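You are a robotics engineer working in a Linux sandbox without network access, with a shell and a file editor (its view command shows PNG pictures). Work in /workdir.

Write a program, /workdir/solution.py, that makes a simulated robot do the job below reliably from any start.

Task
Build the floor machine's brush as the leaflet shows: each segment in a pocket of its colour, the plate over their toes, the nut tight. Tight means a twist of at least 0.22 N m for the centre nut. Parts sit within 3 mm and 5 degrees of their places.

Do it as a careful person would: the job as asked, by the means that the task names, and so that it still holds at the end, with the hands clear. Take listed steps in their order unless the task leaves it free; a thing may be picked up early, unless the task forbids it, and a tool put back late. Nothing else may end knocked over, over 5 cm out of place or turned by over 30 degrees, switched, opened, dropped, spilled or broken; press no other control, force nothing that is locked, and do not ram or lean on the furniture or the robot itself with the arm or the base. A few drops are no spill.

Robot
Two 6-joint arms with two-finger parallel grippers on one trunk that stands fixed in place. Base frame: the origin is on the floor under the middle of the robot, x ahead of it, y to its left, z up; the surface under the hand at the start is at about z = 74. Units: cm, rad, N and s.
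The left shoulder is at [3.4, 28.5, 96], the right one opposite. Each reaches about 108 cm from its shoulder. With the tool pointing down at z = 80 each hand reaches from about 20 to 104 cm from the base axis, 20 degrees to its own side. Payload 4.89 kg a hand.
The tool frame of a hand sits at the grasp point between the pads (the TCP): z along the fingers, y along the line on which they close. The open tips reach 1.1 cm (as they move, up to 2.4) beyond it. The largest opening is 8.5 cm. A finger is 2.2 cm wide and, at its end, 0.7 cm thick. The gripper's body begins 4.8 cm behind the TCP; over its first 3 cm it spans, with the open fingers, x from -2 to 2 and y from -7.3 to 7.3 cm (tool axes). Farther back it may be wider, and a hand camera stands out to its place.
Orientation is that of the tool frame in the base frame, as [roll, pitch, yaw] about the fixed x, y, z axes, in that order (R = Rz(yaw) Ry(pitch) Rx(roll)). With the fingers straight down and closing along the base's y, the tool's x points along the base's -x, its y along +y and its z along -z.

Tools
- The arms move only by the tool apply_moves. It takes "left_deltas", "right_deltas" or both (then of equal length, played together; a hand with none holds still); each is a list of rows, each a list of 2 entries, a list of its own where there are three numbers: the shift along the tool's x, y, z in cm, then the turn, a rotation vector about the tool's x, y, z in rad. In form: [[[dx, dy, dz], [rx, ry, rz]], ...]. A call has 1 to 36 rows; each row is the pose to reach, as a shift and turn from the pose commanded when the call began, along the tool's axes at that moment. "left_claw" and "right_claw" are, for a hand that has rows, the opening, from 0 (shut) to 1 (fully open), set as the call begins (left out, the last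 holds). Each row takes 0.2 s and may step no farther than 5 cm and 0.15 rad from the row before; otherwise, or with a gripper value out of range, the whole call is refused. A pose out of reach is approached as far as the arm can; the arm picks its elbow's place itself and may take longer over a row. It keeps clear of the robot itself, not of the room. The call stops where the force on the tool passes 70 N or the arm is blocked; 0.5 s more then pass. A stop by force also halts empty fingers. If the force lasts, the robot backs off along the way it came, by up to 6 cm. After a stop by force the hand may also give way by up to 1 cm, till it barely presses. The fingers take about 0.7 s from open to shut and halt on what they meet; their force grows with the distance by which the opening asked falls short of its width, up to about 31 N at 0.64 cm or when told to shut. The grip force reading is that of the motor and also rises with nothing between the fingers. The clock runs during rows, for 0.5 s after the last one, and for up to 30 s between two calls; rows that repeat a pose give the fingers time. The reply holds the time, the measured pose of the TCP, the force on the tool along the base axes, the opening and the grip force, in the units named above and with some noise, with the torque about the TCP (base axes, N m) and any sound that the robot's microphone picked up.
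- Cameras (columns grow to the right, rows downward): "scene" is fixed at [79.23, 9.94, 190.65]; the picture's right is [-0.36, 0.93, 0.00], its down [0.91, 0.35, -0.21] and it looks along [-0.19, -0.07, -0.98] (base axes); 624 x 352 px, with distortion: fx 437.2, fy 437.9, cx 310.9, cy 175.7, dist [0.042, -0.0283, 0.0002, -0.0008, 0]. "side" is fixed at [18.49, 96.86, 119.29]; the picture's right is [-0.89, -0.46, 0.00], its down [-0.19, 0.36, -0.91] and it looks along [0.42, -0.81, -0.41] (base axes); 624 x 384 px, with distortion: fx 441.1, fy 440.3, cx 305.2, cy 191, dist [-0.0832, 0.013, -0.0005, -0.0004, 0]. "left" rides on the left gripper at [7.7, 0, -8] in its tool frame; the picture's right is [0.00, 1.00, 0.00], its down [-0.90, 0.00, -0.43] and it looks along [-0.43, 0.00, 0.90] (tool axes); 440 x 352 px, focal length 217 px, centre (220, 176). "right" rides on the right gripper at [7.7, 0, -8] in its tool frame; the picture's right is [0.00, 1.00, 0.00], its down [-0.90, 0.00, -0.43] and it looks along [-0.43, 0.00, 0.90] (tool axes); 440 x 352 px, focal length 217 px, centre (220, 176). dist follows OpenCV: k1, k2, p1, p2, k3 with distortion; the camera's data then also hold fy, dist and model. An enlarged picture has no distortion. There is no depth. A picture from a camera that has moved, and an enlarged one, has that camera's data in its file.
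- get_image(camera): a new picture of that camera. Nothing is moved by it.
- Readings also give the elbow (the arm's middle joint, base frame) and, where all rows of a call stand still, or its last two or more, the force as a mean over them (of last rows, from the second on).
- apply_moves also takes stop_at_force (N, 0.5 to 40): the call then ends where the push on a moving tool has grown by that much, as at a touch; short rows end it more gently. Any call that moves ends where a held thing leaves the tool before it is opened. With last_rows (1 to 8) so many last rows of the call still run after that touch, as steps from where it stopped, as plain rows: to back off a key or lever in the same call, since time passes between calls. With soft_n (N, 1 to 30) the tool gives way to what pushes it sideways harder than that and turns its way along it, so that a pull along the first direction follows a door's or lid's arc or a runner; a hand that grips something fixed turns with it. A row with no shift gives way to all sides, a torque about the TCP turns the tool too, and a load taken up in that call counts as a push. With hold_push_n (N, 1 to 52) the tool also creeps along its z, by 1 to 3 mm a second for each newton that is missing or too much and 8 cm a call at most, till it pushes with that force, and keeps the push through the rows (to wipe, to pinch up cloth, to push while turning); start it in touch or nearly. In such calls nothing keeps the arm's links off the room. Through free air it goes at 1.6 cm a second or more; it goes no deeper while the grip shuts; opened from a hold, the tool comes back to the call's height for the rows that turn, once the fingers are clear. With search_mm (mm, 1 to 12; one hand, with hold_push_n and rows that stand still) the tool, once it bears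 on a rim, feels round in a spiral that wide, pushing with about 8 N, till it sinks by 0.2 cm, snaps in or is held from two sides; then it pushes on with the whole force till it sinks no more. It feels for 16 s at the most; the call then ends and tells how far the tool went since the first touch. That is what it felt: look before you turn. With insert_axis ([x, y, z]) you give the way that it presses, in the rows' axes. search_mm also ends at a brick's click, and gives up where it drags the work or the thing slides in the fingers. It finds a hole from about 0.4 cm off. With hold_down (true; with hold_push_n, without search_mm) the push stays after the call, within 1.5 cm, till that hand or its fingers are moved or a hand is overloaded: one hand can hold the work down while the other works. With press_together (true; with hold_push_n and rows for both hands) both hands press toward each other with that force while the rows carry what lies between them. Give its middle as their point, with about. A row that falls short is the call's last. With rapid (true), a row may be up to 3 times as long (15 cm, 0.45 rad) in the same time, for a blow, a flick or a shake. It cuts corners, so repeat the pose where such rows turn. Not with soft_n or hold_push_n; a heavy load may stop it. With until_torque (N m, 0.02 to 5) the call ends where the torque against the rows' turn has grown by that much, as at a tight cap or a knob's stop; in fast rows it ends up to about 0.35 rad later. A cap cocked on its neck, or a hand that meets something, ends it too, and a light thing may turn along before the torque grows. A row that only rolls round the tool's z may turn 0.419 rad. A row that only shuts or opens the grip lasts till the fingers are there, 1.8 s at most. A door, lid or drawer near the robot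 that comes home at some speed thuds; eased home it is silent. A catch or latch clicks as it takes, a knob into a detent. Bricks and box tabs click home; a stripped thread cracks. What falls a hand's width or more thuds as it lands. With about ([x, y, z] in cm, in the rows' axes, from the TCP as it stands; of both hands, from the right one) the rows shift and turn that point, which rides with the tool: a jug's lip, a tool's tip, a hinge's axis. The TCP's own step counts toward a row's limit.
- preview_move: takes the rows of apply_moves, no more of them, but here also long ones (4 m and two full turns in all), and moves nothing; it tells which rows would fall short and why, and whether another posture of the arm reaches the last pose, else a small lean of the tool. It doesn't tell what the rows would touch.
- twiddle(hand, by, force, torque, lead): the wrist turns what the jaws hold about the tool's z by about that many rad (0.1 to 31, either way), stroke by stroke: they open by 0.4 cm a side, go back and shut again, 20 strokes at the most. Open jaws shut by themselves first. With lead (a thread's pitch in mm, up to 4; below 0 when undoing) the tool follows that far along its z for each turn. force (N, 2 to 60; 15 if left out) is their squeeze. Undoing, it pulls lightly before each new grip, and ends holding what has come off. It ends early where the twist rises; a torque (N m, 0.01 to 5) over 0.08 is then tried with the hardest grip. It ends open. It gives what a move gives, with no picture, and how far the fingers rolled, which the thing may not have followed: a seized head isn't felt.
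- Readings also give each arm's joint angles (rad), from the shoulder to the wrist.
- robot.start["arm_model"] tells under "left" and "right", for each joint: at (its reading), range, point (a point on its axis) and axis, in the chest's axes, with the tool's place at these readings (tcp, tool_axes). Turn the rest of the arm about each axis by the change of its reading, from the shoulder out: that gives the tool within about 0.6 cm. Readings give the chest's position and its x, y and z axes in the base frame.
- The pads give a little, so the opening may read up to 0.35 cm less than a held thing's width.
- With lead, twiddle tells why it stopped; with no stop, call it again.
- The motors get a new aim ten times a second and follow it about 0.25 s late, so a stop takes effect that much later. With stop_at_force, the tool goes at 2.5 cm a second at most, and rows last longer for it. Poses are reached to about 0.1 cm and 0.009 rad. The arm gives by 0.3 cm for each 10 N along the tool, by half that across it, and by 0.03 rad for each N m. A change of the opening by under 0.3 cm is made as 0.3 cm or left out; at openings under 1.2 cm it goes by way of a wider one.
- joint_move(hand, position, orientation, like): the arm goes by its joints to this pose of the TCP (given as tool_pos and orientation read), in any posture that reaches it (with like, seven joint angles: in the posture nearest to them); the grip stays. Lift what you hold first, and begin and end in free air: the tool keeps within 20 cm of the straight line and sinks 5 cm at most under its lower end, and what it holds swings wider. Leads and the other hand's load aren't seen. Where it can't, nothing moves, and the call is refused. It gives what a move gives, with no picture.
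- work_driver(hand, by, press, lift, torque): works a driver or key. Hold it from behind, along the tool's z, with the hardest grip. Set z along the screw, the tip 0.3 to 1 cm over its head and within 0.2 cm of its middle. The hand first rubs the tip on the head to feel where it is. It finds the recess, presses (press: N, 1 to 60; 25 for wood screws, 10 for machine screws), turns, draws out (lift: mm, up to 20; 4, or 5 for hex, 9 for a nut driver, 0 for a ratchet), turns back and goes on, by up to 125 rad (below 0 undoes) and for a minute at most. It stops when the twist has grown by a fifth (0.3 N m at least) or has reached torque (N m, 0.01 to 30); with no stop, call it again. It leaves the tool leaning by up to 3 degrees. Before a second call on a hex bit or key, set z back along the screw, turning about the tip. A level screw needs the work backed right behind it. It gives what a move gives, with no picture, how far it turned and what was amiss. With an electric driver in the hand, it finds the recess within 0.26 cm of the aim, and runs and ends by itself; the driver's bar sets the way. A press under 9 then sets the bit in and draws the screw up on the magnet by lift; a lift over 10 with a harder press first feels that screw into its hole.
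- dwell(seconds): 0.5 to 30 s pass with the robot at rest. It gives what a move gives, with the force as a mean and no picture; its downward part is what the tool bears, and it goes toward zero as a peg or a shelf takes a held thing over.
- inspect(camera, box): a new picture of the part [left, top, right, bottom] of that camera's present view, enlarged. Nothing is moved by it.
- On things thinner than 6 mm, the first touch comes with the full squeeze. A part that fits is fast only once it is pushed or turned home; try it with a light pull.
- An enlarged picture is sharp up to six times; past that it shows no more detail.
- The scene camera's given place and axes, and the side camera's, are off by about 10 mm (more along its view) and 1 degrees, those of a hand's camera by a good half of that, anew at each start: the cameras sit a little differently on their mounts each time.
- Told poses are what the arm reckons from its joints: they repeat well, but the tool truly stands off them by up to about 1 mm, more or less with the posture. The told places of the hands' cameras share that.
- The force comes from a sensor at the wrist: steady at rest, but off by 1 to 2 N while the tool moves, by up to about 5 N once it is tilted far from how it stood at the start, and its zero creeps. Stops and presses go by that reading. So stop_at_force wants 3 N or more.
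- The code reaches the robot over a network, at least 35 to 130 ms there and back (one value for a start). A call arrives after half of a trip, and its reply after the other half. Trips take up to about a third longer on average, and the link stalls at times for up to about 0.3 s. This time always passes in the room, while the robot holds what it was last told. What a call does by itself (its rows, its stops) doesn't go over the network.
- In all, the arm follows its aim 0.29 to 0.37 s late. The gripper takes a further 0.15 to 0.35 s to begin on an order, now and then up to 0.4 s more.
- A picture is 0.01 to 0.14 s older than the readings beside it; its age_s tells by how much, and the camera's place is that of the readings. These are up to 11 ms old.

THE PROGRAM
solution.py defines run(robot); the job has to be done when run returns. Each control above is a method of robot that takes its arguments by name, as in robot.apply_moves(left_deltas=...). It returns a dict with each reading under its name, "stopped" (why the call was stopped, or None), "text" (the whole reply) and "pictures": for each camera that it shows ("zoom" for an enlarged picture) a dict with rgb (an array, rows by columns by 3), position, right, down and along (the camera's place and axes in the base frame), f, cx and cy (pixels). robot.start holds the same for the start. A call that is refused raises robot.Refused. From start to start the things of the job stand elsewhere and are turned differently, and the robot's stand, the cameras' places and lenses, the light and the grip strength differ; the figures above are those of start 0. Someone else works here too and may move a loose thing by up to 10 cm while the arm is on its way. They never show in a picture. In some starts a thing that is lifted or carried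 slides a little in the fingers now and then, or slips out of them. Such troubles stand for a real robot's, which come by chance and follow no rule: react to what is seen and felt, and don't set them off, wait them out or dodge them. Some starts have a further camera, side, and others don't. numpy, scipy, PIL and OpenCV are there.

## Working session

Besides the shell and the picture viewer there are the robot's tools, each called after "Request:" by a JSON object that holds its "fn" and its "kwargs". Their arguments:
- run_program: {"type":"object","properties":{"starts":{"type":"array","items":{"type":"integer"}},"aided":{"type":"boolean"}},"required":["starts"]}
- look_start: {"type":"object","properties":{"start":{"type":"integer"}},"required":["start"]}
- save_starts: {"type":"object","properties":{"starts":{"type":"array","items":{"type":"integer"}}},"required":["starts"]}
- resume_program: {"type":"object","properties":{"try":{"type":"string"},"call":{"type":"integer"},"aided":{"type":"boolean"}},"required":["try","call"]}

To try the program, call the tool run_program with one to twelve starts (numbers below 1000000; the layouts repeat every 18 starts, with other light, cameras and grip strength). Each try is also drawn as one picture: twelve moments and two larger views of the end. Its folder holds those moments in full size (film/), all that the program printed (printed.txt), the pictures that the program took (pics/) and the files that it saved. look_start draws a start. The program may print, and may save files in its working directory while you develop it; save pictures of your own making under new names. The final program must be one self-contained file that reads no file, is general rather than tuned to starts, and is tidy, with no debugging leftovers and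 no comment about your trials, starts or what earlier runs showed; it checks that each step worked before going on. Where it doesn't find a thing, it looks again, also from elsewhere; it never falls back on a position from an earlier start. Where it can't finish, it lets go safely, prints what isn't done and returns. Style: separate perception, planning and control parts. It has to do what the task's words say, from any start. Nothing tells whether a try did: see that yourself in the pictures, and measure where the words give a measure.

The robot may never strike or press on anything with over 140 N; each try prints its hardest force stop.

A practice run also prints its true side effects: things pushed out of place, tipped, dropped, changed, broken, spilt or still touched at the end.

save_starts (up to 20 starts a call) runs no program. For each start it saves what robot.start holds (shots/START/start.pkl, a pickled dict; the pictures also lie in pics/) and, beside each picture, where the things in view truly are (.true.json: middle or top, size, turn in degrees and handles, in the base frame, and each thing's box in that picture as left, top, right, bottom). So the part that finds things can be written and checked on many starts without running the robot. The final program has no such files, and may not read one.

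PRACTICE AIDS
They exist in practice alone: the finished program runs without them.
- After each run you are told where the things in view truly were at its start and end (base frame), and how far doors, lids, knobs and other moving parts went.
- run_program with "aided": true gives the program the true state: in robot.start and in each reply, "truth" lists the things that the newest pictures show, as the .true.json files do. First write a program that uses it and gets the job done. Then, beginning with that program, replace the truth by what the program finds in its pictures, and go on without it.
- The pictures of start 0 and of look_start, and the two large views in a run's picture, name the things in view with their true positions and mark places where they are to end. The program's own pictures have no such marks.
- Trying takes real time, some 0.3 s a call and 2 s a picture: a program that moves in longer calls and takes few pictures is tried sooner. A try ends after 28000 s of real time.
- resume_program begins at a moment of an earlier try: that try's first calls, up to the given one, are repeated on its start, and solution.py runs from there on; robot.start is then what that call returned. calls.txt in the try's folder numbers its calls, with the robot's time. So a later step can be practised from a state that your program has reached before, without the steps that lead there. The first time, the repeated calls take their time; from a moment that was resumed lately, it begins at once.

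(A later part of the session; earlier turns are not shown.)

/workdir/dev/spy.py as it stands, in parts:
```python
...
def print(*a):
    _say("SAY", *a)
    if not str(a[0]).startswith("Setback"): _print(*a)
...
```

Request:
{"fn": "run_program", "kwargs": {"starts": [9012,9013,9014,9015,9016,9017,9018,9019,9020,9021,9022,9023]}}

```text
start 9012: the program ran to its end; ended at 665 s after 217 calls; force stops 0; side effects: none; picture: runs/031_start9012/film.png
truly, at the start (base frame, cm): brush disc middle [61.0, 2.9, 76.5], turned -118.0 degrees; brush segment middle [65.8, 28.2, 76.5], turned 18.0 degrees; brush segment middle [66.2, 38.6, 76.5], turned 141.0 degrees; brush segment middle [43.0, -29.9, 76.5], turned -127.0 degrees; brush segment middle [49.1, 32.8, 76.5], turned -83.0 degrees; brush segment middle [78.1, -27.9, 76.5], turned 164.0 degrees; brush segment middle [56.6, -33.8, 76.5], turned -119.0 degrees; brush segment middle [73.0, 47.6, 76.5], turned 179.0 degrees; brush segment middle [66.2, -42.5, 76.5], turned 120.0 degrees; clamp plate middle [81.7, 36.3, 74.8], turned 133.0 degrees; centre nut middle [88.4, -25.3, 74.8], turned 27.0 degrees; brush leaflet middle [91.4, 4.6, 87.3], turned -91.0 degrees
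truly, at the end (base frame, cm): brush disc middle [61.4, 3.1, 76.5], turned -118.0 degrees; brush segment middle [57.4, -4.4, 78.0], turned -118.0 degrees; brush segment middle [69.5, 5.6, 78.0], turned 16.0 degrees; brush segment middle [53.9, 7.1, 78.0], turned 152.0 degrees; brush segment middle [53.2, 0.6, 78.0], turned -164.0 degrees; brush segment middle [68.9, -1.0, 78.0], turned -28.0 degrees; brush segment middle [63.8, -5.0, 78.0], turned -73.0 degrees; brush segment middle [65.4, 10.5, 78.0], turned 62.0 degrees; brush segment middle [59.0, 11.2, 78.0], turned 107.0 degrees; clamp plate middle [61.4, 3.1, 77.0], turned 133.0 degrees; centre nut middle [61.4, 3.1, 78.6], turned -21.0 degrees
truly, parts that move: light switch rocker turns from -7 (shut) to 7 (open) degrees: 7 at the start, 7 to 7 on the way, 7 at the end
The brush is built.

start 9013: the program ran to its end; ended at 1185 s after 411 calls; force stops 0; side effects: none; picture: runs/031_start9013/film.png
truly, at the start (base frame, cm): brush disc middle [63.2, -1.6, 76.5], turned -177.0 degrees; brush segment middle [71.0, 23.3, 76.5], turned 169.0 degrees; brush segment middle [69.6, 50.6, 76.5], turned -56.0 degrees; brush segment middle [57.8, -43.1, 76.5], turned -89.0 degrees; brush segment middle [47.7, 21.2, 76.5], turned -92.0 degrees; brush segment middle [68.0, -24.3, 76.5], turned 115.0 degrees; brush segment middle [94.3, -35.7, 76.5], turned -69.0 degrees; brush segment middle [82.9, 42.6, 76.5], turned -15.0 degrees; brush segment middle [84.5, -34.5, 76.5], turned 132.0 degrees; clamp plate middle [83.5, 26.0, 74.8], turned -90.0 degrees; centre nut middle [88.2, -24.7, 74.8], turned 50.0 degrees
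truly, at the end (base frame, cm): brush disc middle [63.5, -1.4, 76.5], turned -177.0 degrees; brush segment middle [63.9, -9.9, 78.0], turned -87.0 degrees; brush segment middle [57.8, -7.7, 77.9], turned -132.0 degrees; brush segment middle [71.9, -1.0, 78.0], turned 3.0 degrees; brush segment middle [57.2, 4.3, 78.0], turned 138.0 degrees; brush segment middle [63.1, 7.0, 78.0], turned 93.0 degrees; brush segment middle [69.8, -7.1, 78.0], turned -42.0 degrees; brush segment middle [55.0, -1.8, 78.0], turned -177.0 degrees; brush segment middle [69.2, 4.9, 78.0], turned 48.0 degrees; clamp plate middle [63.4, -1.5, 77.0], turned -89.0 degrees; centre nut middle [63.5, -1.4, 78.6], turned -18.0 degrees
truly, parts that move: light switch rocker turns from -7 (shut) to 7 (open) degrees: 7 at the start, 7 to 7 on the way, 7 at the end
Setback with a red part: it slipped out of the fingers
Setback with a red part: it slipped out of the fingers
Setback with a red part: it has slid in the fingers
Setback with a red part: it would not go into its pocket
The brush is built.

start 9014: the program ran to its end; ended at 768 s after 269 calls; force stops 0; side effects: none; picture: runs/031_start9014/film.png
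truly, at the start (base frame, cm): brush disc middle [61.5, 3.7, 76.5], turned 84.0 degrees; brush segment middle [68.9, 22.9, 76.5], turned -4.0 degrees; brush segment middle [87.8, 39.0, 76.5], turned -132.0 degrees; brush segment middle [64.8, -19.9, 76.5], turned -96.0 degrees; brush segment middle [58.3, 31.4, 76.5], turned 0.0 degrees; brush segment middle [46.8, -32.1, 76.5], turned 62.0 degrees; brush segment middle [74.8, -39.4, 76.5], turned 104.0 degrees; brush segment middle [68.1, 47.3, 76.5], turned 77.0 degrees; brush segment middle [79.0, -23.6, 76.5], turned 38.0 degrees; clamp plate middle [83.5, 26.0, 74.8], turned -90.0 degrees; centre nut middle [82.3, -39.8, 74.8], turned -110.0 degrees; brush leaflet middle [98.4, 1.0, 87.3], turned -90.0 degrees
truly, at the end (base frame, cm): brush disc middle [61.9, 3.7, 76.5], turned 82.0 degrees; brush segment middle [70.3, 2.5, 78.0], turned -8.0 degrees; brush segment middle [55.2, -1.5, 78.0], turned -143.0 degrees; brush segment middle [63.1, 12.0, 78.0], turned 82.0 degrees; brush segment middle [67.1, -3.1, 78.0], turned -53.0 degrees; brush segment middle [60.8, -4.8, 78.0], turned -98.0 degrees; brush segment middle [56.8, 10.4, 78.0], turned 127.0 degrees; brush segment middle [53.5, 4.8, 78.0], turned 172.0 degrees; brush segment middle [68.7, 8.8, 78.0], turned 37.0 degrees; clamp plate middle [61.9, 3.6, 77.0], turned -104.0 degrees; centre nut middle [61.9, 3.7, 78.6], turned 166.0 degrees
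Setback with a red part: it has slid in the fingers
Setback with a red part: it has slid in the fingers
Setback with a red part: it is not where it was
Setback with a red part: it has slid in the fingers
The brush is built.

start 9015: the program ran to its end; ended at 672 s after 219 calls; force stops 0; side effects: none; picture: runs/031_start9015/film.png
truly, at the start (base frame, cm): brush disc middle [47.7, -2.3, 76.5], turned -3.0 degrees; brush segment middle [71.5, 36.9, 76.5], turned 9.0 degrees; brush segment middle [50.2, 37.6, 76.5], turned -171.0 degrees; brush segment middle [58.7, -31.8, 76.5], turned 6.0 degrees; brush segment middle [50.3, 21.6, 76.5], turned -140.0 degrees; brush segment middle [48.1, -29.0, 76.5], turned 124.0 degrees; brush segment middle [69.6, -44.0, 76.5], turned 37.0 degrees; brush segment middle [61.1, 44.9, 76.5], turned -8.0 degrees; brush segment middle [84.1, -28.7, 76.5], turned 45.0 degrees; clamp plate middle [71.9, 24.7, 74.8], turned -89.0 degrees; centre nut middle [71.5, -13.6, 74.8], turned -142.0 degrees
truly, at the end (base frame, cm): brush disc middle [47.6, -2.1, 76.5], turned -4.0 degrees; brush segment middle [47.1, -10.6, 78.0], turned -94.0 degrees; brush segment middle [41.3, -7.7, 78.0], turned -139.0 degrees; brush segment middle [48.3, 6.4, 78.0], turned 86.0 degrees; brush segment middle [54.1, 3.5, 78.0], turned 41.0 degrees; brush segment middle [56.2, -2.7, 78.0], turned -4.0 degrees; brush segment middle [42.1, 4.3, 78.0], turned 131.0 degrees; brush segment middle [39.2, -1.5, 78.0], turned 176.0 degrees; brush segment middle [53.3, -8.5, 78.0], turned -49.0 degrees; clamp plate middle [47.6, -2.1, 77.0], turned -86.0 degrees; centre nut middle [47.6, -2.1, 78.6], turned 161.0 degrees
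truly, parts that move: light switch rocker turns from -7 (shut) to 7 (open) degrees: 7 at the start, 7 to 7 on the way, 7 at the end
The brush is built.

start 9016: the program ran to its end; ended at 769 s after 264 calls; force stops 0; side effects: none; picture: runs/031_start9016/film.png
truly, at the start (base frame, cm): brush disc middle [61.7, -12.2, 76.5], turned -67.0 degrees; brush segment middle [79.3, 41.9, 76.5], turned 179.0 degrees; brush segment middle [56.1, 46.8, 76.5], turned -170.0 degrees; brush segment middle [71.2, -35.6, 76.5], turned -177.0 degrees; brush segment middle [74.8, 34.2, 76.5], turned 163.0 degrees; brush segment middle [80.3, -49.0, 76.5], turned 28.0 degrees; brush segment middle [68.1, -59.1, 76.5], turned -138.0 degrees; brush segment middle [73.8, 20.8, 76.5], turned -165.0 degrees; brush segment middle [83.1, -38.3, 76.5], turned 34.0 degrees; clamp plate middle [90.2, 28.9, 74.8], turned -103.0 degrees; centre nut middle [57.3, -44.6, 74.8], turned 163.0 degrees
truly, at the end (base frame, cm): brush disc middle [61.6, -12.3, 76.5], turned -66.0 degrees; brush segment middle [69.4, -8.8, 78.0], turned 24.0 degrees; brush segment middle [64.7, -4.3, 78.0], turned 69.0 degrees; brush segment middle [53.8, -15.7, 78.0], turned -156.0 degrees; brush segment middle [53.6, -9.2, 78.0], turned 159.0 degrees; brush segment middle [65.1, -20.0, 78.0], turned -66.0 degrees; brush segment middle [69.5, -15.3, 78.0], turned -21.0 degrees; brush segment middle [58.2, -4.5, 78.0], turned 114.0 degrees; brush segment middle [58.5, -20.2, 78.0], turned -111.0 degrees; clamp plate middle [61.6, -12.3, 77.0], turned -81.0 degrees; centre nut middle [61.6, -12.3, 78.6], turned 129.0 degrees
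truly, parts that move: light switch rocker turns from -7 (shut) to 7 (open) degrees: 7 at the start, 7 to 7 on the way, 7 at the end
Setback with a red part: it slipped out of the fingers
The brush is built.

start 9017: the program ran to its end; ended at 1011 s after 359 calls; force stops 0; side effects: none; picture: runs/031_start9017/film.png
truly, at the start (base frame, cm): brush disc middle [57.9, -2.6, 76.5], turned 94.0 degrees; brush segment middle [70.7, 40.8, 76.5], turned -176.0 degrees; brush segment middle [82.5, 42.1, 76.5], turned -99.0 degrees; brush segment middle [59.6, -25.9, 76.5], turned 74.0 degrees; brush segment middle [80.4, 9.9, 76.5], turned 126.0 degrees; brush segment middle [81.3, -44.1, 76.5], turned -125.0 degrees; brush segment middle [73.3, -44.6, 76.5], turned 77.0 degrees; brush segment middle [54.6, 27.9, 76.5], turned 139.0 degrees; brush segment middle [64.9, -41.1, 76.5], turned -40.0 degrees; clamp plate middle [82.5, 23.4, 74.8], turned -89.0 degrees; centre nut middle [79.5, -17.5, 74.8], turned -21.0 degrees
truly, at the end (base frame, cm): brush disc middle [58.2, -2.5, 76.5], turned 94.0 degrees; brush segment middle [66.7, -1.9, 78.0], turned 4.0 degrees; brush segment middle [63.8, 4.0, 78.0], turned 49.0 degrees; brush segment middle [49.7, -2.9, 78.0], turned -176.0 degrees; brush segment middle [52.6, -8.8, 78.0], turned -131.0 degrees; brush segment middle [58.8, -11.0, 78.0], turned -86.0 degrees; brush segment middle [64.6, -8.1, 78.0], turned -42.0 degrees; brush segment middle [57.6, 6.1, 78.0], turned 94.0 degrees; brush segment middle [51.8, 3.2, 78.0], turned 139.0 degrees; clamp plate middle [58.2, -2.4, 77.0], turned -85.0 degrees; centre nut middle [58.2, -2.5, 78.6], turned -46.0 degrees
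Setback with a red part: it has slid in the fingers
Setback with a red part: it has slid in the fingers
Setback with a red part: it slipped out of the fingers
Setback with a red part: it has slid in the fingers
Setback with a red part: it slipped out of the fingers
Setback with a red part: it has slid in the fingers
Setback with a red part: it slipped out of the fingers
Setback with a blue part: it has slid in the fingers
The brush is built.

start 9018: the program ran to its end; ended at 1186 s after 488 calls; force stops 0; side effects: none; picture: runs/031_start9018/film.png
truly, at the start (base frame, cm): brush disc middle [54.9, 7.7, 76.5], turned 3.0 degrees; brush segment middle [75.4, 47.9, 76.5], turned -81.0 degrees; brush segment middle [70.4, 39.0, 76.5], turned 3.0 degrees; brush segment middle [48.3, -31.0, 76.5], turned 60.0 degrees; brush segment middle [73.7, 29.5, 76.5], turned -105.0 degrees; brush segment middle [50.8, -11.4, 76.5], turned -169.0 degrees; brush segment middle [67.9, -43.0, 76.5], turned 119.0 degrees; brush segment middle [56.6, 30.9, 76.5], turned -31.0 degrees; brush segment middle [76.7, -30.8, 76.5], turned -113.0 degrees; clamp plate middle [58.8, 53.2, 74.8], turned 55.0 degrees; centre nut middle [66.2, -16.6, 74.8], turned -38.0 degrees; brush leaflet middle [86.1, -2.6, 87.3], turned -86.0 degrees
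truly, at the end (base frame, cm): brush disc middle [55.2, 7.6, 76.5], turned 3.0 degrees; brush segment middle [63.7, 8.0, 77.9], turned 3.0 degrees; brush segment middle [70.4, 39.0, 76.5], turned 3.0 degrees; brush segment middle [48.3, -31.0, 76.5], turned 60.0 degrees; brush segment middle [73.7, 29.5, 76.5], turned -105.0 degrees; brush segment middle [50.8, -11.4, 76.5], turned -169.0 degrees; brush segment middle [67.9, -43.0, 76.5], turned 119.0 degrees; brush segment middle [46.7, 7.2, 78.3], turned -177.0 degrees; brush segment middle [76.7, -30.8, 76.5], turned -113.0 degrees; clamp plate middle [58.8, 53.2, 74.8], turned 55.0 degrees; centre nut middle [66.2, -16.6, 74.8], turned -38.0 degrees
Setback with a red part: it slipped out of the fingers
Setback with a red part: the left arm did not get there (None)
Setback with a red part: a red segment is not upright in its pocket
Setback with a red part: a red segment is not upright in its pocket
Setback with a red part: a red segment is not upright in its pocket
Setback with a red part: a red segment is not upright in its pocket
Setback with a red part: a red segment is not upright in its pocket
Setback with a red part: a red segment is not upright in its pocket
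Setback with a red part: a red segment is not upright in its pocket
Setback with a red part: a red segment is not upright in its pocket
Setback with a red part: a red segment is not upright in its pocket
Setback with a red part: a red segment is not upright in its pocket
Setback with a red part: a red segment is not upright in its pocket
Setback with a red part: a red segment is not upright in its pocket
Setback with a red part: a red segment is not upright in its pocket
Setback with a red part: a red segment is not upright in its pocket
Setback with a red part: a red segment is not upright in its pocket
Setback with a red part: a red segment is not upright in its pocket
Setback with a red part: a red segment is not upright in its pocket
Setback with a red part: a red segment is not upright in its pocket
Setback with a red part: a red segment is not upright in its pocket
Setback with a red part: a red segment is not upright in its pocket
Setback with a red part: a red segment is not upright in its pocket
Setback with a red part: a red segment is not upright in its pocket
Stopped: a red part would not go to its place
Not done: 8 of the segments are not in their pockets; the plate is not on; the nut is not tight

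start 9019: the program ran to its end; ended at 2289 s after 892 calls; force stops 0; side effects: none; picture: runs/031_start9019/film.png
truly, at the start (base frame, cm): brush disc middle [61.9, -3.7, 76.5], turned 1.0 degrees; brush segment middle [47.2, 18.9, 76.5], turned 76.0 degrees; brush segment middle [89.8, 35.8, 76.5], turned 170.0 degrees; brush segment middle [53.5, -30.5, 76.5], turned -142.0 degrees; brush segment middle [74.1, 21.1, 76.5], turned 180.0 degrees; brush segment middle [68.6, -22.7, 76.5], turned 1.0 degrees; brush segment middle [67.0, -53.3, 76.5], turned 176.0 degrees; brush segment middle [64.2, 28.5, 76.5], turned 96.0 degrees; brush segment middle [71.8, -42.2, 76.5], turned 13.0 degrees; clamp plate middle [88.1, 19.0, 74.8], turned 19.0 degrees; centre nut middle [67.0, -31.3, 74.8], turned 94.0 degrees
truly, at the end (base frame, cm): brush disc middle [71.1, -47.9, 76.5], turned -25.0 degrees; brush segment middle [67.5, -55.7, 78.0], turned -115.0 degrees; brush segment middle [68.2, -40.0, 78.0], turned 110.0 degrees; brush segment middle [63.4, -44.3, 78.0], turned 155.0 degrees; brush segment middle [79.0, -45.0, 78.0], turned 20.0 degrees; brush segment middle [74.7, -40.2, 78.0], turned 65.0 degrees; brush segment middle [74.0, -55.9, 78.0], turned -70.0 degrees; brush segment middle [78.8, -51.5, 78.0], turned -25.0 degrees; brush segment middle [63.1, -50.9, 78.0], turned -160.0 degrees; clamp plate middle [71.1, -47.9, 77.0], turned -7.0 degrees; centre nut middle [71.1, -47.9, 78.6], turned -13.0 degrees
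truly, parts that move: light switch rocker turns from -7 (shut) to 7 (open) degrees: 7 at the start, 7 to 7 on the way, 7 at the end
Setback with a nut part: it is not on the stud
Setback with a nut part: it is not where it was
Setback with a nut part: it is not where it was
Setback with a nut part: it is not where it was
Setback with a nut part: it is not where it was
Setback with a nut part: it is not where it was
Setback with a nut part: it is not where it was
Setback with a nut part: it is not where it was
Setback with a nut part: it slipped out of the fingers
Setback with a nut part: it is not where it was
Setback with a nut part: it is not where it was
Setback with a nut part: it is not where it was
Setback with a nut part: it is not where it was
Setback with a nut part: it is not where it was
Setback with a nut part: it is not where it was
Stopped: a nut part would not go to its place
Not done: the nut is not tight

start 9020: the program ran to its end; ended at 1059 s after 375 calls; force stops 0; side effects: none; picture: runs/031_start9020/film.png
truly, at the start (base frame, cm): brush disc middle [77.1, 0.4, 76.5], turned -88.0 degrees; brush segment middle [99.5, 26.2, 76.5], turned -111.0 degrees; brush segment middle [87.0, 34.9, 76.5], turned -137.0 degrees; brush segment middle [70.4, -42.2, 76.5], turned -99.0 degrees; brush segment middle [70.2, 45.4, 76.5], turned 83.0 degrees; brush segment middle [61.2, -22.0, 76.5], turned 171.0 degrees; brush segment middle [101.0, -36.0, 76.5], turned 78.0 degrees; brush segment middle [75.3, 33.9, 76.5], turned 25.0 degrees; brush segment middle [82.0, -37.3, 76.5], turned -12.0 degrees; clamp plate middle [70.2, 22.8, 74.8], turned 159.0 degrees; centre nut middle [67.4, -57.5, 74.8], turned -147.0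 degrees
truly, at the end (base frame, cm): brush disc middle [77.7, 0.2, 76.5], turned -91.0 degrees; brush segment middle [86.2, 0.1, 78.0], turned 0.0 degrees; brush segment middle [71.5, -5.7, 78.0], turned -135.0 degrees; brush segment middle [69.2, 0.3, 77.9], turned 179.0 degrees; brush segment middle [83.8, 6.2, 78.0], turned 45.0 degrees; brush segment middle [77.5, -8.2, 78.0], turned -91.0 degrees; brush segment middle [83.7, -5.8, 78.0], turned -46.0 degrees; brush segment middle [77.8, 8.7, 77.9], turned 89.0 degrees; brush segment middle [71.7, 6.4, 78.0], turned 134.0 degrees; clamp plate middle [77.6, 0.3, 77.0], turned 156.0 degrees; centre nut middle [77.7, 0.2, 78.6], turned 134.0 degrees
Setback with a red part: it is not where it was
Setback with a red part: it slipped out of the fingers
Setback with a red part: it has slid in the fingers
Setback with a blue part: it has slid in the fingers
The brush is built.

start 9021: the program ran to its end; ended at 836 s after 284 calls; force stops 0; side effects: none; picture: runs/031_start9021/film.png
truly, at the start (base frame, cm): brush disc middle [65.5, -9.0, 76.5], turned -90.0 degrees; brush segment middle [57.5, 11.5, 76.5], turned -22.0 degrees; brush segment middle [51.4, 24.4, 76.5], turned 48.0 degrees; brush segment middle [84.6, -41.2, 76.5], turned 26.0 degrees; brush segment middle [62.8, 27.7, 76.5], turned -117.0 degrees; brush segment middle [63.8, -28.4, 76.5], turned 170.0 degrees; brush segment middle [70.8, -44.7, 76.5], turned 90.0 degrees; brush segment middle [79.3, 36.7, 76.5], turned -178.0 degrees; brush segment middle [76.0, -61.4, 76.5], turned 40.0 degrees; clamp plate middle [82.2, 25.6, 74.8], turned -150.0 degrees; centre nut middle [56.3, -42.4, 74.8], turned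 50.0 degrees
truly, at the end (base frame, cm): brush disc middle [65.8, -8.9, 76.5], turned -90.0 degrees; brush segment middle [65.8, -0.4, 78.0], turned 90.0 degrees; brush segment middle [59.8, -15.0, 78.0], turned -135.0 degrees; brush segment middle [65.8, -17.4, 78.0], turned -90.0 degrees; brush segment middle [71.8, -14.9, 78.0], turned -45.0 degrees; brush segment middle [57.3, -8.9, 78.0], turned -180.0 degrees; brush segment middle [59.7, -2.9, 78.0], turned 135.0 degrees; brush segment middle [74.3, -8.9, 78.0], turned 0.0 degrees; brush segment middle [71.8, -2.8, 78.0], turned 45.0 degrees; clamp plate middle [65.8, -8.9, 77.0], turned -150.0 degrees; centre nut middle [65.8, -8.9, 78.6], turned 15.0 degrees
truly, parts that move: light switch rocker turns from -7 (shut) to 7 (open) degrees: 7 at the start, 7 to 7 on the way, 7 at the end
Setback with a red part: the fingers missed it
Setback with a red part: it slipped out of the fingers
Setback with a red part: it has slid in the fingers
Setback with a blue part: it slipped out of the fingers
The brush is built.

start 9022: the program ran to its end; ended at 717 s after 228 calls; force stops 0; side effects: none; picture: runs/031_start9022/film.png
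truly, at the start (base frame, cm): brush disc middle [75.5, 6.0, 76.5], turned -90.0 degrees; brush segment middle [82.8, 45.4, 76.5], turned -78.0 degrees; brush segment middle [66.6, 29.9, 76.5], turned 124.0 degrees; brush segment middle [86.1, -14.0, 76.5], turned 145.0 degrees; brush segment middle [94.0, 44.9, 76.5], turned -154.0 degrees; brush segment middle [63.3, -16.5, 76.5], turned 168.0 degrees; brush segment middle [63.2, -38.2, 76.5], turned -85.0 degrees; brush segment middle [67.0, 45.4, 76.5], turned -34.0 degrees; brush segment middle [81.0, -30.4, 76.5], turned 96.0 degrees; clamp plate middle [84.5, 28.7, 74.8], turned 114.0 degrees; centre nut middle [100.1, -21.0, 74.8], turned -179.0 degrees
truly, at the end (base frame, cm): brush disc middle [75.7, 5.9, 76.5], turned -90.0 degrees; brush segment middle [84.2, 5.8, 78.0], turned 1.0 degrees; brush segment middle [81.8, 11.8, 78.0], turned 45.0 degrees; brush segment middle [67.2, 5.9, 78.0], turned 180.0 degrees; brush segment middle [69.7, -0.2, 78.0], turned -135.0 degrees; brush segment middle [75.7, -2.7, 78.0], turned -90.0 degrees; brush segment middle [81.7, -0.2, 78.0], turned -45.0 degrees; brush segment middle [75.8, 14.3, 78.0], turned 90.0 degrees; brush segment middle [69.7, 11.9, 78.0], turned 135.0 degrees; clamp plate middle [75.6, 5.9, 77.0], turned 114.0 degrees; centre nut middle [75.7, 5.9, 78.6], turned 141.0 degrees
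truly, parts that move: light switch rocker turns from -7 (shut) to 7 (open) degrees: 7 at the start, 7 to 7 on the way, 7 at the end
The brush is built.

start 9023: the program ran to its end; ended at 937 s after 347 calls; force stops 0; side effects: none; picture: runs/031_start9023/film.png
truly, at the start (base frame, cm): brush disc middle [77.8, 5.6, 76.5], turned 81.0 degrees; brush segment middle [75.1, 45.7, 76.5], turned 1.0 degrees; brush segment middle [86.3, 49.9, 76.5], turned -82.0 degrees; brush segment middle [86.7, -30.4, 76.5], turned -31.0 degrees; brush segment middle [67.1, 24.7, 76.5], turned -2.0 degrees; brush segment middle [78.8, -17.5, 76.5], turned 142.0 degrees; brush segment middle [64.5, -26.7, 76.5], turned 104.0 degrees; brush segment middle [76.5, 57.7, 76.5], turned 173.0 degrees; brush segment middle [69.4, -36.5, 76.5], turned 152.0 degrees; clamp plate middle [92.7, 33.6, 74.8], turned 51.0 degrees; centre nut middle [87.9, -20.5, 74.8], turned -52.0 degrees
truly, at the end (base frame, cm): brush disc middle [77.8, 5.4, 76.5], turned 81.0 degrees; brush segment middle [86.2, 4.0, 78.0], turned -9.0 degrees; brush segment middle [84.7, 10.4, 78.0], turned 36.0 degrees; brush segment middle [69.4, 6.7, 78.0], turned 171.0 degrees; brush segment middle [71.0, 0.4, 78.0], turned -144.0 degrees; brush segment middle [76.4, -3.1, 78.0], turned -99.0 degrees; brush segment middle [82.7, -1.6, 78.0], turned -54.0 degrees; brush segment middle [79.1, 13.8, 78.0], turned 81.0 degrees; brush segment middle [72.7, 12.3, 78.0], turned 126.0 degrees; clamp plate middle [77.7, 5.4, 77.0], turned 45.0 degrees; centre nut middle [77.8, 5.4, 78.6], turned -110.0 degrees
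truly, parts that move: light switch rocker turns from -7 (shut) to 7 (open) degrees: 7 at the start, 7 to 7 on the way, 7 at the end
Setback with a red part: it has slid in the fingers
Setback with a red part: it has slid in the fingers
Setback with a red part: it would not go into its pocket
Setback with a red part: it has slid in the fingers
Setback with a blue part: it has slid in the fingers
Setback with a blue part: it is not where it was
Setback with a plate part: it slipped out of the fingers
Setback with a plate part: it slipped out of the fingers
The brush is built.
```

View /workdir/runs/031_start9018/film.png

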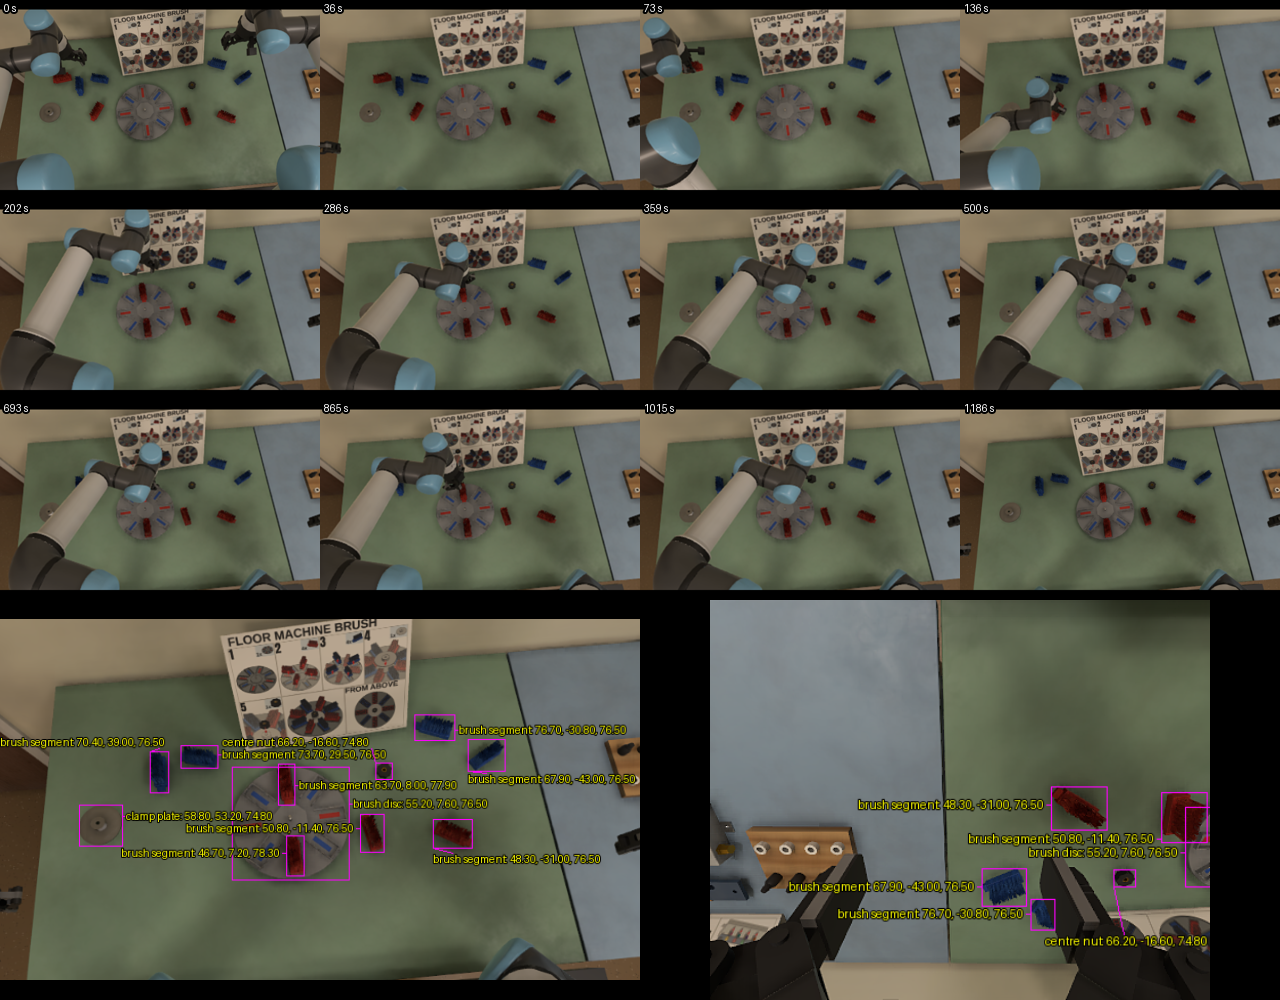

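View /workdir/runs/031_start9019/film.png

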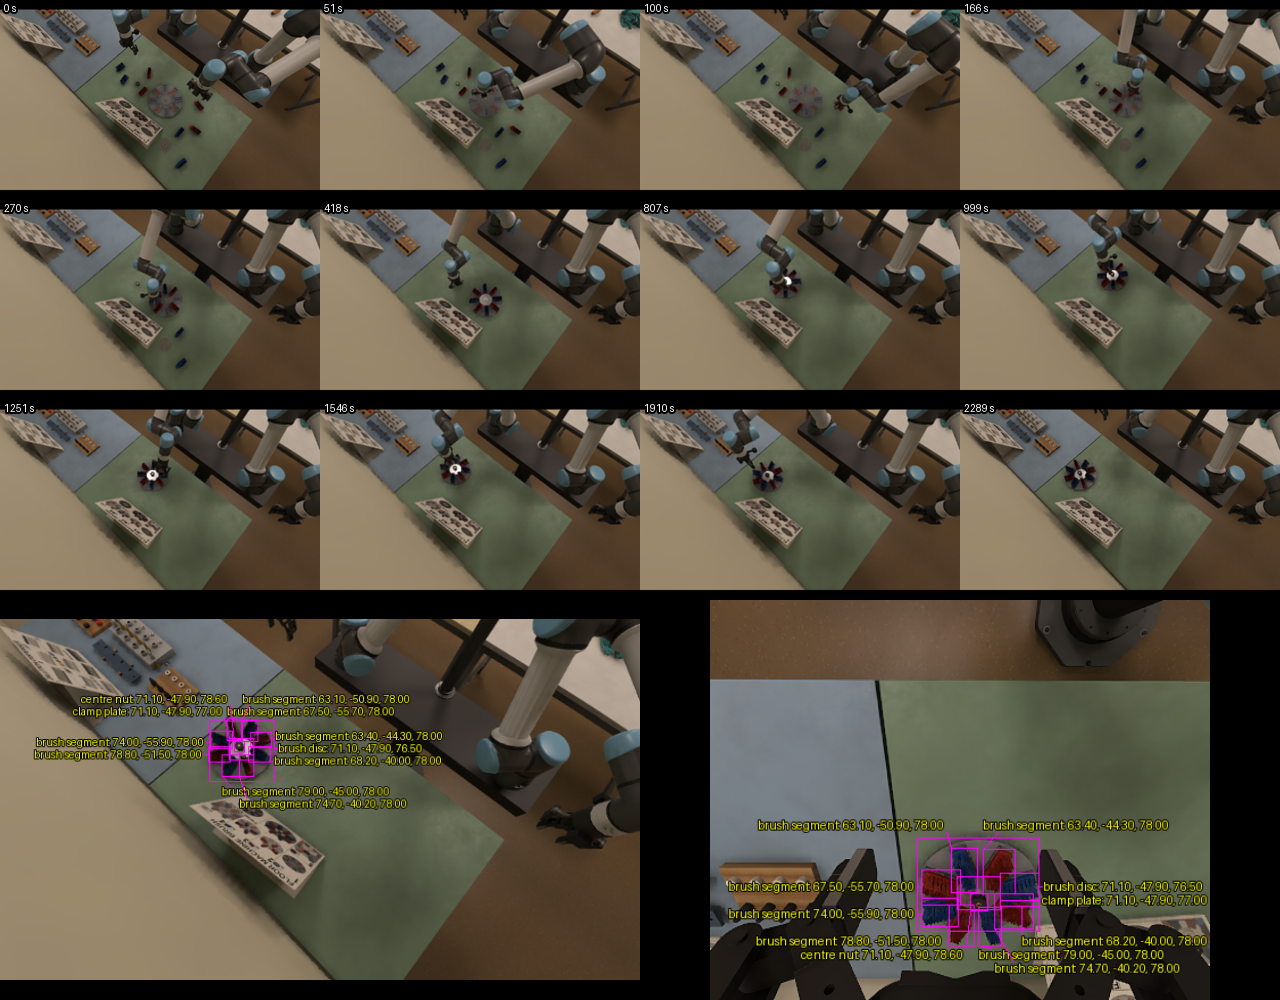

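```bash
cd /workdir && awk '{printf "%s:%s:%s ", $1, $2, substr($4,1,3)} NR%12==0{print ""}' runs/031_start9018/calls.txt | head -14; echo; awk 'NR>170 && NR<330{printf "%s:%s:%s ", $1, $2, substr($4,1,3)} NR>170 && NR<330 && NR%12==0{print ""}' runs/031_start9019/calls.txt; echo; grep twi runs/031_start9019/calls.txt
```

```text
1:2.9:app 2:2.9:get 3:5.5:app 4:5.6:get 5:7.3:app 6:7.4:get 7:9.2:app 8:9.2:get 9:12.8:app 10:16.2:app 11:16.3:get 12:19.7:app 
13:19.7:get 14:22.6:app 15:22.7:get 16:24.7:app 17:24.8:get 18:27.6:app 19:27.7:get 20:30.8:app 21:30.8:get 22:35.9:app 23:39.9:app 24:40.0:get 
25:43.0:app 26:43.1:get 27:46.1:app 28:46.2:get 29:48.5:app 30:48.6:get 31:51.5:app 32:51.5:get 33:54.6:app 34:54.7:get 35:61.6:app 36:61.7:get 
37:63.2:app 38:67.6:app 39:69.9:app 40:71.9:app 41:73.4:app 42:78.2:app 43:82.9:app 44:84.5:app 45:84.5:ins 46:86.2:app 47:91.3:app 48:93.7:app 
49:111.4:app 50:114.0:app 51:115.7:app 52:117.8:app 53:117.9:get 54:122.9:app 55:127.7:app 56:130.4:app 57:130.5:get 58:132.0:app 59:136.4:app 60:138.7:app 
61:140.7:app 62:142.2:app 63:147.0:app 64:148.5:app 65:148.6:ins 66:150.1:app 67:151.5:app 68:153.6:app 69:153.7:get 70:156.1:app 71:156.2:get 72:161.0:app 
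73:161.1:get 74:165.8:app 75:170.0:app 76:170.1:get 77:174.4:app 78:174.5:get 79:179.4:app 80:182.4:app 81:182.4:get 82:183.8:app 83:188.2:app 84:191.2:app 
85:194.9:app 86:196.7:app 87:199.0:app 88:199.1:get 89:202.3:app 90:202.4:get 91:204.5:app 92:204.6:get 93:209.3:app 94:209.4:get 95:214.2:app 96:218.3:app 
97:218.4:get 98:225.0:app 99:229.8:app 100:231.3:app 101:233.1:app 102:234.2:app 103:237.6:app 104:239.2:app 105:241.8:app 106:241.9:get 107:246.7:app 108:248.7:app 
109:248.8:get 110:250.8:app 111:250.9:get 112:255.7:app 113:255.8:get 114:260.6:app 115:264.7:app 116:264.8:get 117:271.4:app 118:276.1:app 119:277.7:app 120:279.4:app 
121:281.1:app 122:284.5:app 123:286.1:app 124:288.7:app 125:288.8:get 126:293.6:app 127:295.6:app 128:295.6:get 129:297.8:app 130:297.8:get 131:302.6:app 132:302.6:get 
133:307.4:app 134:311.6:app 135:311.6:get 136:318.2:app 137:323.2:app 138:324.8:app 139:326.5:app 140:328.2:app 141:331.6:app 142:333.2:app 143:335.8:app 144:335.9:get 
145:340.7:app 146:342.9:app 147:342.9:get 148:345.2:app 149:345.3:get 150:350.1:app 151:350.2:get 152:354.9:app 153:359.1:app 154:359.3:get 155:365.8:app 156:370.6:app 
157:372.1:app 158:373.8:app 159:375.6:app 160:378.9:app 161:380.4:app 162:383.1:app 163:383.1:get 164:388.0:app 165:390.1:app 166:390.2:get 167:392.2:app 168:392.3:get 

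171:356.6:get 172:358.0:app 173:362.3:app 174:364.3:app 175:366.2:app 176:366.2:ins 177:369.3:app 178:369.4:get 179:370.7:app 180:372.7:app 
181:376.6:app 182:380.4:app 183:382.4:app 184:384.1:app 185:386.3:app 186:388.0:app 187:391.8:app 188:395.4:app 189:397.2:app 190:401.9:app 191:403.7:app 192:408.4:app 
193:410.2:app 194:410.3:get 195:411.6:app 196:415.9:app 197:418.1:app 198:420.0:app 199:420.0:ins 200:424.8:app 201:429.4:app 202:432.5:app 203:432.5:get 204:433.9:app 
205:435.7:app 206:439.1:app 207:507.9:twi 208:509.1:app 209:575.5:twi 210:576.7:app 211:601.7:twi 212:603.1:app 213:616.0:twi 214:617.4:app 215:620.7:app 216:622.3:app 
217:624.4:app 218:627.9:app 219:629.4:app 220:630.8:app 221:635.7:app 222:637.5:app 223:637.6:get 224:640.4:app 225:640.4:get 226:643.2:app 227:643.2:get 228:646.0:app 
229:646.1:get 230:648.6:app 231:648.6:get 232:652.5:app 233:655.6:app 234:655.6:get 235:658.4:app 236:658.5:get 237:661.2:app 238:661.2:get 239:663.7:app 240:663.8:get 
241:666.9:app 242:667.0:get 243:669.5:app 244:669.6:get 245:674.9:app 246:675.0:ins 247:678.4:app 248:678.5:ins 249:682.0:app 250:682.0:ins 251:685.5:app 252:685.5:ins 
253:689.0:app 254:689.0:ins 255:696.9:app 256:700.7:app 257:700.8:get 258:702.0:app 259:706.3:app 260:708.5:app 261:710.4:app 262:715.9:app 263:719.1:app 264:721.2:app 
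265:722.8:app 266:724.4:app 267:726.9:app 268:726.9:get 269:731.9:app 270:733.3:app 271:733.4:ins 272:736.9:app 273:736.9:ins 274:740.4:app 275:740.4:ins 276:743.9:app 
277:744.1:ins 278:747.5:app 279:747.6:ins 280:755.8:app 281:758.0:app 282:758.0:get 283:762.7:app 284:762.8:get 285:767.5:app 286:771.5:app 287:771.6:get 288:777.7:app 
289:777.8:get 290:782.4:app 291:782.5:get 292:787.2:app 293:791.2:app 294:791.3:get 295:797.9:app 296:798.0:get 297:802.6:app 298:802.7:get 299:807.4:app 300:811.4:app 
301:811.5:get 302:818.1:app 303:818.1:get 304:822.8:app 305:822.9:get 306:827.5:app 307:831.6:app 308:831.6:get 309:838.1:app 310:841.1:app 311:841.2:get 312:842.5:app 
313:846.7:app 314:849.0:app 315:850.8:app 316:852.7:app 317:856.0:app 318:858.1:app 319:859.5:app 320:861.2:app 321:865.0:app 322:865.1:get 323:870.0:app 324:871.6:app 
325:871.7:ins 326:875.1:app 327:875.2:ins 328:878.7:app 329:878.7:ins 
207 507.9 s twiddle
209 575.5 s twiddle
211 601.7 s twiddle
213 616.0 s twiddle
```

```bash
cd /workdir && cat > solution.py <<'E'
def run(robot):
    s = robot.start
    print(s["stopped"], {k: s[k] for k in s if k.split("_")[-1] in ("pos", "width", "force", "mean force", "orientation", "moment")})
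E
cat dev/spy.py
```

```text
# ---------------------------------------------------------------- development tracer
import pickle as _pickle, time as _time, traceback as _traceback
np.set_printoptions(precision=2, suppress=True, linewidth=200)
_LOG, _TRACE, _STATE = [], [], {"n": 0, "t": 0, "truth": None, "pic": 0, "job": None, "picks": 0, "carry": 0}
_DROPS = None
def _show(T): return np.r_[T[:3, 3], turn_of(T)]
def _say(*a):
    _TRACE.append(f"[{_STATE['n']} {_STATE['t']:.0f}s] " + " ".join(str(x) for x in a))
def _near(word, pose):
    ts = [t for t in _STATE["truth"] or () if word in t["name"]]
    t = min(ts, key=lambda t: np.hypot(*(pose[:2, 3] - t["centre"][:2])), default=None)
    return t and (t["centre"], t["yaw"], t["tilt"])
def _word(kind): return "segment" if kind in COLOURS else kind
def _pp(T): return f"({T[0,3]:.2f},{T[1,3]:.2f},{T[2,3]:.2f},{math.degrees(yaw_of(T)):.1f})"
def _pc(p):
    c = transform(p.pose, [0, 0, 2.55 if p.is_segment else 0.8])
    return f"({c[0]:.2f},{c[1]:.2f},{c[2]:.2f},y{math.degrees(yaw_of(p.pose)):.0f},t{math.degrees(math.acos(min(1, p.pose[2, 2]))):.0f})"
class _Spy:
    def __init__(self, robot):
        self._r = robot; self.start = robot.start; self.Refused = robot.Refused
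        self._rng = np.random.default_rng(int(robot.start["pictures"]["left"]["rgb"].sum()) % 100000 + (_DROPS or {}).get("seed", 0))
        self._left = dict((_DROPS or {}).get("count", {}))
    def apply_moves(self, **k):
        job = _STATE["job"]; side = "left" if "left_deltas" in k else "right"; arm = job and job.arms[side]
        rows = k[side + "_deltas"]
        _over = [i for i, row in enumerate(rows[:-2]) if i and 4 < spacing(arm.pose @ make_pose(*row), job.world.disc) < 17] if _DROPS and arm and arm.load is not None else []
        if _DROPS and arm and arm.load is not None and set(k) <= {side + "_deltas", "stop_at_force"} and not job.plan.relay and self._left.get(arm.load.kind, 0) > 0 \
                and len(job.world.filled) >= _DROPS.get("filled", 0) and len(rows) > 4 and self._rng.random() < _DROPS["over" if _over else "chance"]:
            self._left[arm.load.kind] -= 1
            cut = int(self._rng.integers(1, len(rows) - 2))
            if _over: cut = int(self._rng.choice(_over))
            lead = max(cut - 2, 0); first = np.eye(4)
            _say("DEVDROP", arm.load.kind, cut, len(rows))
            if lead:
                self._call("apply_moves", **{**k, side + "_deltas": rows[:lead]}); first = make_pose(*rows[lead - 1])
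            rest = [relative(first, make_pose(*row)) for row in rows[lead:lead + (5 if len(k) == 1 else 1)]]
            self._call("apply_moves", **{side + "_deltas": [[r[:3, 3].tolist(), turn_of(r).tolist()] for r in rest], side + "_claw": 0.75})
            self._call("apply_moves", **{side + "_deltas": [STILL] * 2 + [[(make_pose(turn=turn_of(arm.pose))[:3, :3].T @ (4 * UP)).tolist(), [0, 0, 0]]] * 3})
            return self._call("apply_moves", **{side + "_deltas": [STILL] * 5, side + "_claw": 0.0})
        return self._call("apply_moves", **k)
    def __getattr__(self, name):
        return lambda **k: self._call(name, **k)
    def _call(self, name, **k):
        rep = getattr(self._r, name)(**k)
        _STATE["n"] += 1; _STATE["t"] = rep.get("time", _STATE["t"])
        if rep.get("pictures"): _STATE["truth"] = rep.get("truth")
        _LOG.append((name, k, {a: b for a, b in rep.items() if a != "pictures"},
                     {c: {a: (b if a != "rgb" else cv2.imencode(".png", b)[1]) for a, b in p.items()} for c, p in (rep.get("pictures") or {}).items()}))
        side = k.get("hand") or ("left" if "left_deltas" in k else "right")
        if name in ("apply_moves", "twiddle") and (rep["stopped"] or len(k) > 2):
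            _say("  ", name, {a: b for a, b in k.items() if "deltas" not in a and a not in ("insert_axis", "hand", "lead")}, rep[side + "_tool_pos"], "w", rep[side + "_width"], (rep["stopped"] or "").replace("the force on the tool changed by as much as was asked; the commanded pose now lies on the row's line, as far along as the tool got", "force")[:110], rep.get("fingers rolled", ""))
        extra = [l for l in rep["text"].split("\n") if "sound" in l.lower() or "heard" in l.lower()]
        if extra: _say("   SOUND", extra)
        return rep
def _wrap(owner, name, after=None, before=None):
    inner = getattr(owner, name) if not isinstance(owner, dict) else owner[name]
    def outer(*a, **k):
        if before: before(*a, **k)
        result = inner(*a, **k)
        if after: after(result, *a, **k)
        return result
    owner.__setitem__(name, outer) if isinstance(owner, dict) else setattr(owner, name, outer)
_SNAP = {}
def _snap(job, *a, **k): _SNAP[_STATE["n"]] = _pickle.dumps({key: [vars(p).copy() for p in v] if key == "loose" else v for key, v in vars(job.world).items()})
def _lean(T): return round(math.degrees(lean_of(T)))
_wrap(globals(), "calibrate_camera", lambda r, *a: _say("calib", np.round(_show(r[0]), 3).tolist(), _pp(r[1]), round(r[2], 2), _near("disc", r[1])))
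_wrap(globals(), "fit_held", lambda r, pic, kind, guess, *a: _say("held", (100 * _show(relative(guess, r.pose)))[:2].round().astype(int), round(r.support("block", "toe", "hole", "ring"), 2), _pp(r.pose), _near(_word(kind), r.pose)))
_wrap(Job, "get_bearings", lambda r, job: _say("world", _pp(job.world.leaflet), [(p.kind, _pp(p.pose)) for p in job.world.loose]))
_wrap(globals(), "find_parts", lambda r, *a: _say("seen", [(p.kind, _pp(p.pose), round(float(p.rating), 2), _near(_word(p.kind), p.pose)) for p in r]) if r and _STATE.get("on") else None)
_wrap(Job, "get_bearings", lambda r, job: _STATE.update(on=True))
_wrap(Job, "scan", before=lambda job, kind, place, doubtful=False: _say("SCAN", kind, np.round(place[:2]), doubtful))
_wrap(Job, "survey", before=lambda job, arm, kind, spot, pics: _say("SURVEY", kind, np.round(spot, 1)))
_wrap(Job, "evidence", before=_snap)
_wrap(Job, "advance", before=_snap)
_wrap(Planner, "next_plan", before=_snap)
_wrap(globals(), "locate_part", lambda r, *a: _say("LOCATED", r and (r.kind, _pc(r), round(float(r.rating), 2), _near(_word(r.kind), r.pose))))
_wrap(Evidence, "rate", lambda r, *a: _STATE.setdefault("inplace", []).append(round(float(r), 2)))
_wrap(Evidence, "area_over", lambda r, *a: _STATE.setdefault("inplace", []).append(f"A{r:.1f}"))
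_wrap(Job, "check_segments", lambda r, job: _say("checked", _STATE.pop("inplace", None)), before=lambda job: _STATE.pop("inplace", None))
_wrap(Job, "measure_disc", lambda r, job, *a: _say("disc", r, _pp(job.world.disc), _near("disc", job.world.disc)))
_wrap(Job, "sight_part", before=lambda job, arm: _say("PICK", job.plan.part.kind, _pc(job.plan.part), job.plan.side, "pocket", job.plan.pocket, "relay" * job.plan.relay, "w", job.plan.grip.width, "lean", _lean(job.plan.grasp), _lean(job.plan.rest @ job.plan.grip.held), "up" if job.plan.rest[2, 2] > 0.5 else "side", round(job.plan.cost, 1)))
_wrap(Arm, "take", lambda r, arm, grip: _say("took", r, arm.width) if not (r and grip.suits_assembly) else None)
_wrap(Planner, "free_spot", lambda r, *a: _say("spot", r is not None and _pp(r)))
_wrap(Job, "press_home", lambda r, job, arm, place, *a: _say("home", round(r, 2), np.round(relative(place, arm.pose @ arm.load.pose)[:3, 3], 2)))
_wrap(Job, "feel_top", lambda r, job, kind, *a: _say("FELT", kind, round(r, 2)))
_wrap(Arm, "feel_for_hole", before=lambda *a: _say("SPIRAL"))
_print = print
def print(*a):
    _say("SAY", *a)
    if not str(a[0]).startswith("Setback"): _print(*a)
_run = run
def run(robot):
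    t0 = _time.time()
    _wrap(Job, "build", before=lambda job: _STATE.update(job=job))
    try:
        _run(_Spy(robot))
    except Exception:
        print(_traceback.format_exc()[-900:])
    open("trace.txt", "w").write("\n".join(_TRACE) + "\n")
    _pickle.dump({"log": _LOG, "snap": _SNAP, "arms": {s: (a.mount, a.tint) for s, a in _STATE["job"].arms.items()} if _STATE["job"] else None}, open("log.pkl", "wb"))
    print(f"calls {_STATE['n']} robot {_STATE['t']:.0f}s real {_time.time() - t0:.0f}s")
```

Request:
{"fn": "resume_program", "kwargs": {"try": "031_start9019", "call": 218}}

```text
start 9019: the program ran to its end; ended at 628 s after 0 calls; force stops 0; side effects: brush nut is still touched; picture: runs/032_start9019/film.png
truly, at the start (base frame, cm): brush disc middle [61.9, -3.7, 76.5], turned 1.0 degrees; brush segment middle [47.2, 18.9, 76.5], turned 76.0 degrees; brush segment middle [89.8, 35.8, 76.5], turned 170.0 degrees; brush segment middle [53.5, -30.5, 76.5], turned -142.0 degrees; brush segment middle [74.1, 21.1, 76.5], turned 180.0 degrees; brush segment middle [68.6, -22.7, 76.5], turned 1.0 degrees; brush segment middle [67.0, -53.3, 76.5], turned 176.0 degrees; brush segment middle [64.2, 28.5, 76.5], turned 96.0 degrees; brush segment middle [71.8, -42.2, 76.5], turned 13.0 degrees; clamp plate middle [88.1, 19.0, 74.8], turned 19.0 degrees; centre nut middle [67.0, -31.3, 74.8], turned 94.0 degrees
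truly, at the end (base frame, cm): brush disc middle [61.7, -3.8, 76.5], turned 1.0 degrees; brush segment middle [62.0, -12.3, 78.0], turned -89.0 degrees; brush segment middle [55.6, 2.1, 78.0], turned 136.0 degrees; brush segment middle [53.2, -3.9, 78.0], turned -179.0 degrees; brush segment middle [67.6, 2.4, 78.0], turned 46.0 degrees; brush segment middle [61.6, 4.8, 78.0], turned 91.0 degrees; brush segment middle [67.9, -9.6, 78.0], turned -44.0 degrees; brush segment middle [70.2, -3.6, 78.0], turned 1.0 degrees; brush segment middle [55.8, -9.9, 78.0], turned -134.0 degrees; clamp plate middle [61.7, -3.7, 77.0], turned 19.0 degrees; centre nut middle [61.7, -3.8, 78.6], turned 10.0 degrees; brush leaflet middle [91.9, -10.5, 87.3], turned -84.0 degrees
truly, parts that move: light switch rocker turns from -7 (shut) to 7 (open) degrees: 7 at the start, 7 to 7 on the way, 7 at the end
stopped in row 15 (right hand): the force on the tool changed by as much as was asked; the commanded pose now lies on the row's line, as far along as the tool got {'left_tool_pos': [36.03, 52.6, 108.15], 'left_orientation': [3.14, 0.002, -3.14], 'left_wrist_force': [0.3, 0.5, 0.0], 'left_moment': [-0.04, 0.05, -0.02], 'left_width': 5.24, 'left_finger_force': 0.0, 'right_tool_pos': [61.93, -3.76, 81.79], 'right_orientation': [3.137, 0.0, 0.808], 'right_wrist_force': [0.3, -0.9, 0.0], 'right_moment': [0.11, 0.1, 0.0], 'right_width': 0.0, 'right_finger_force': 30.3}
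```

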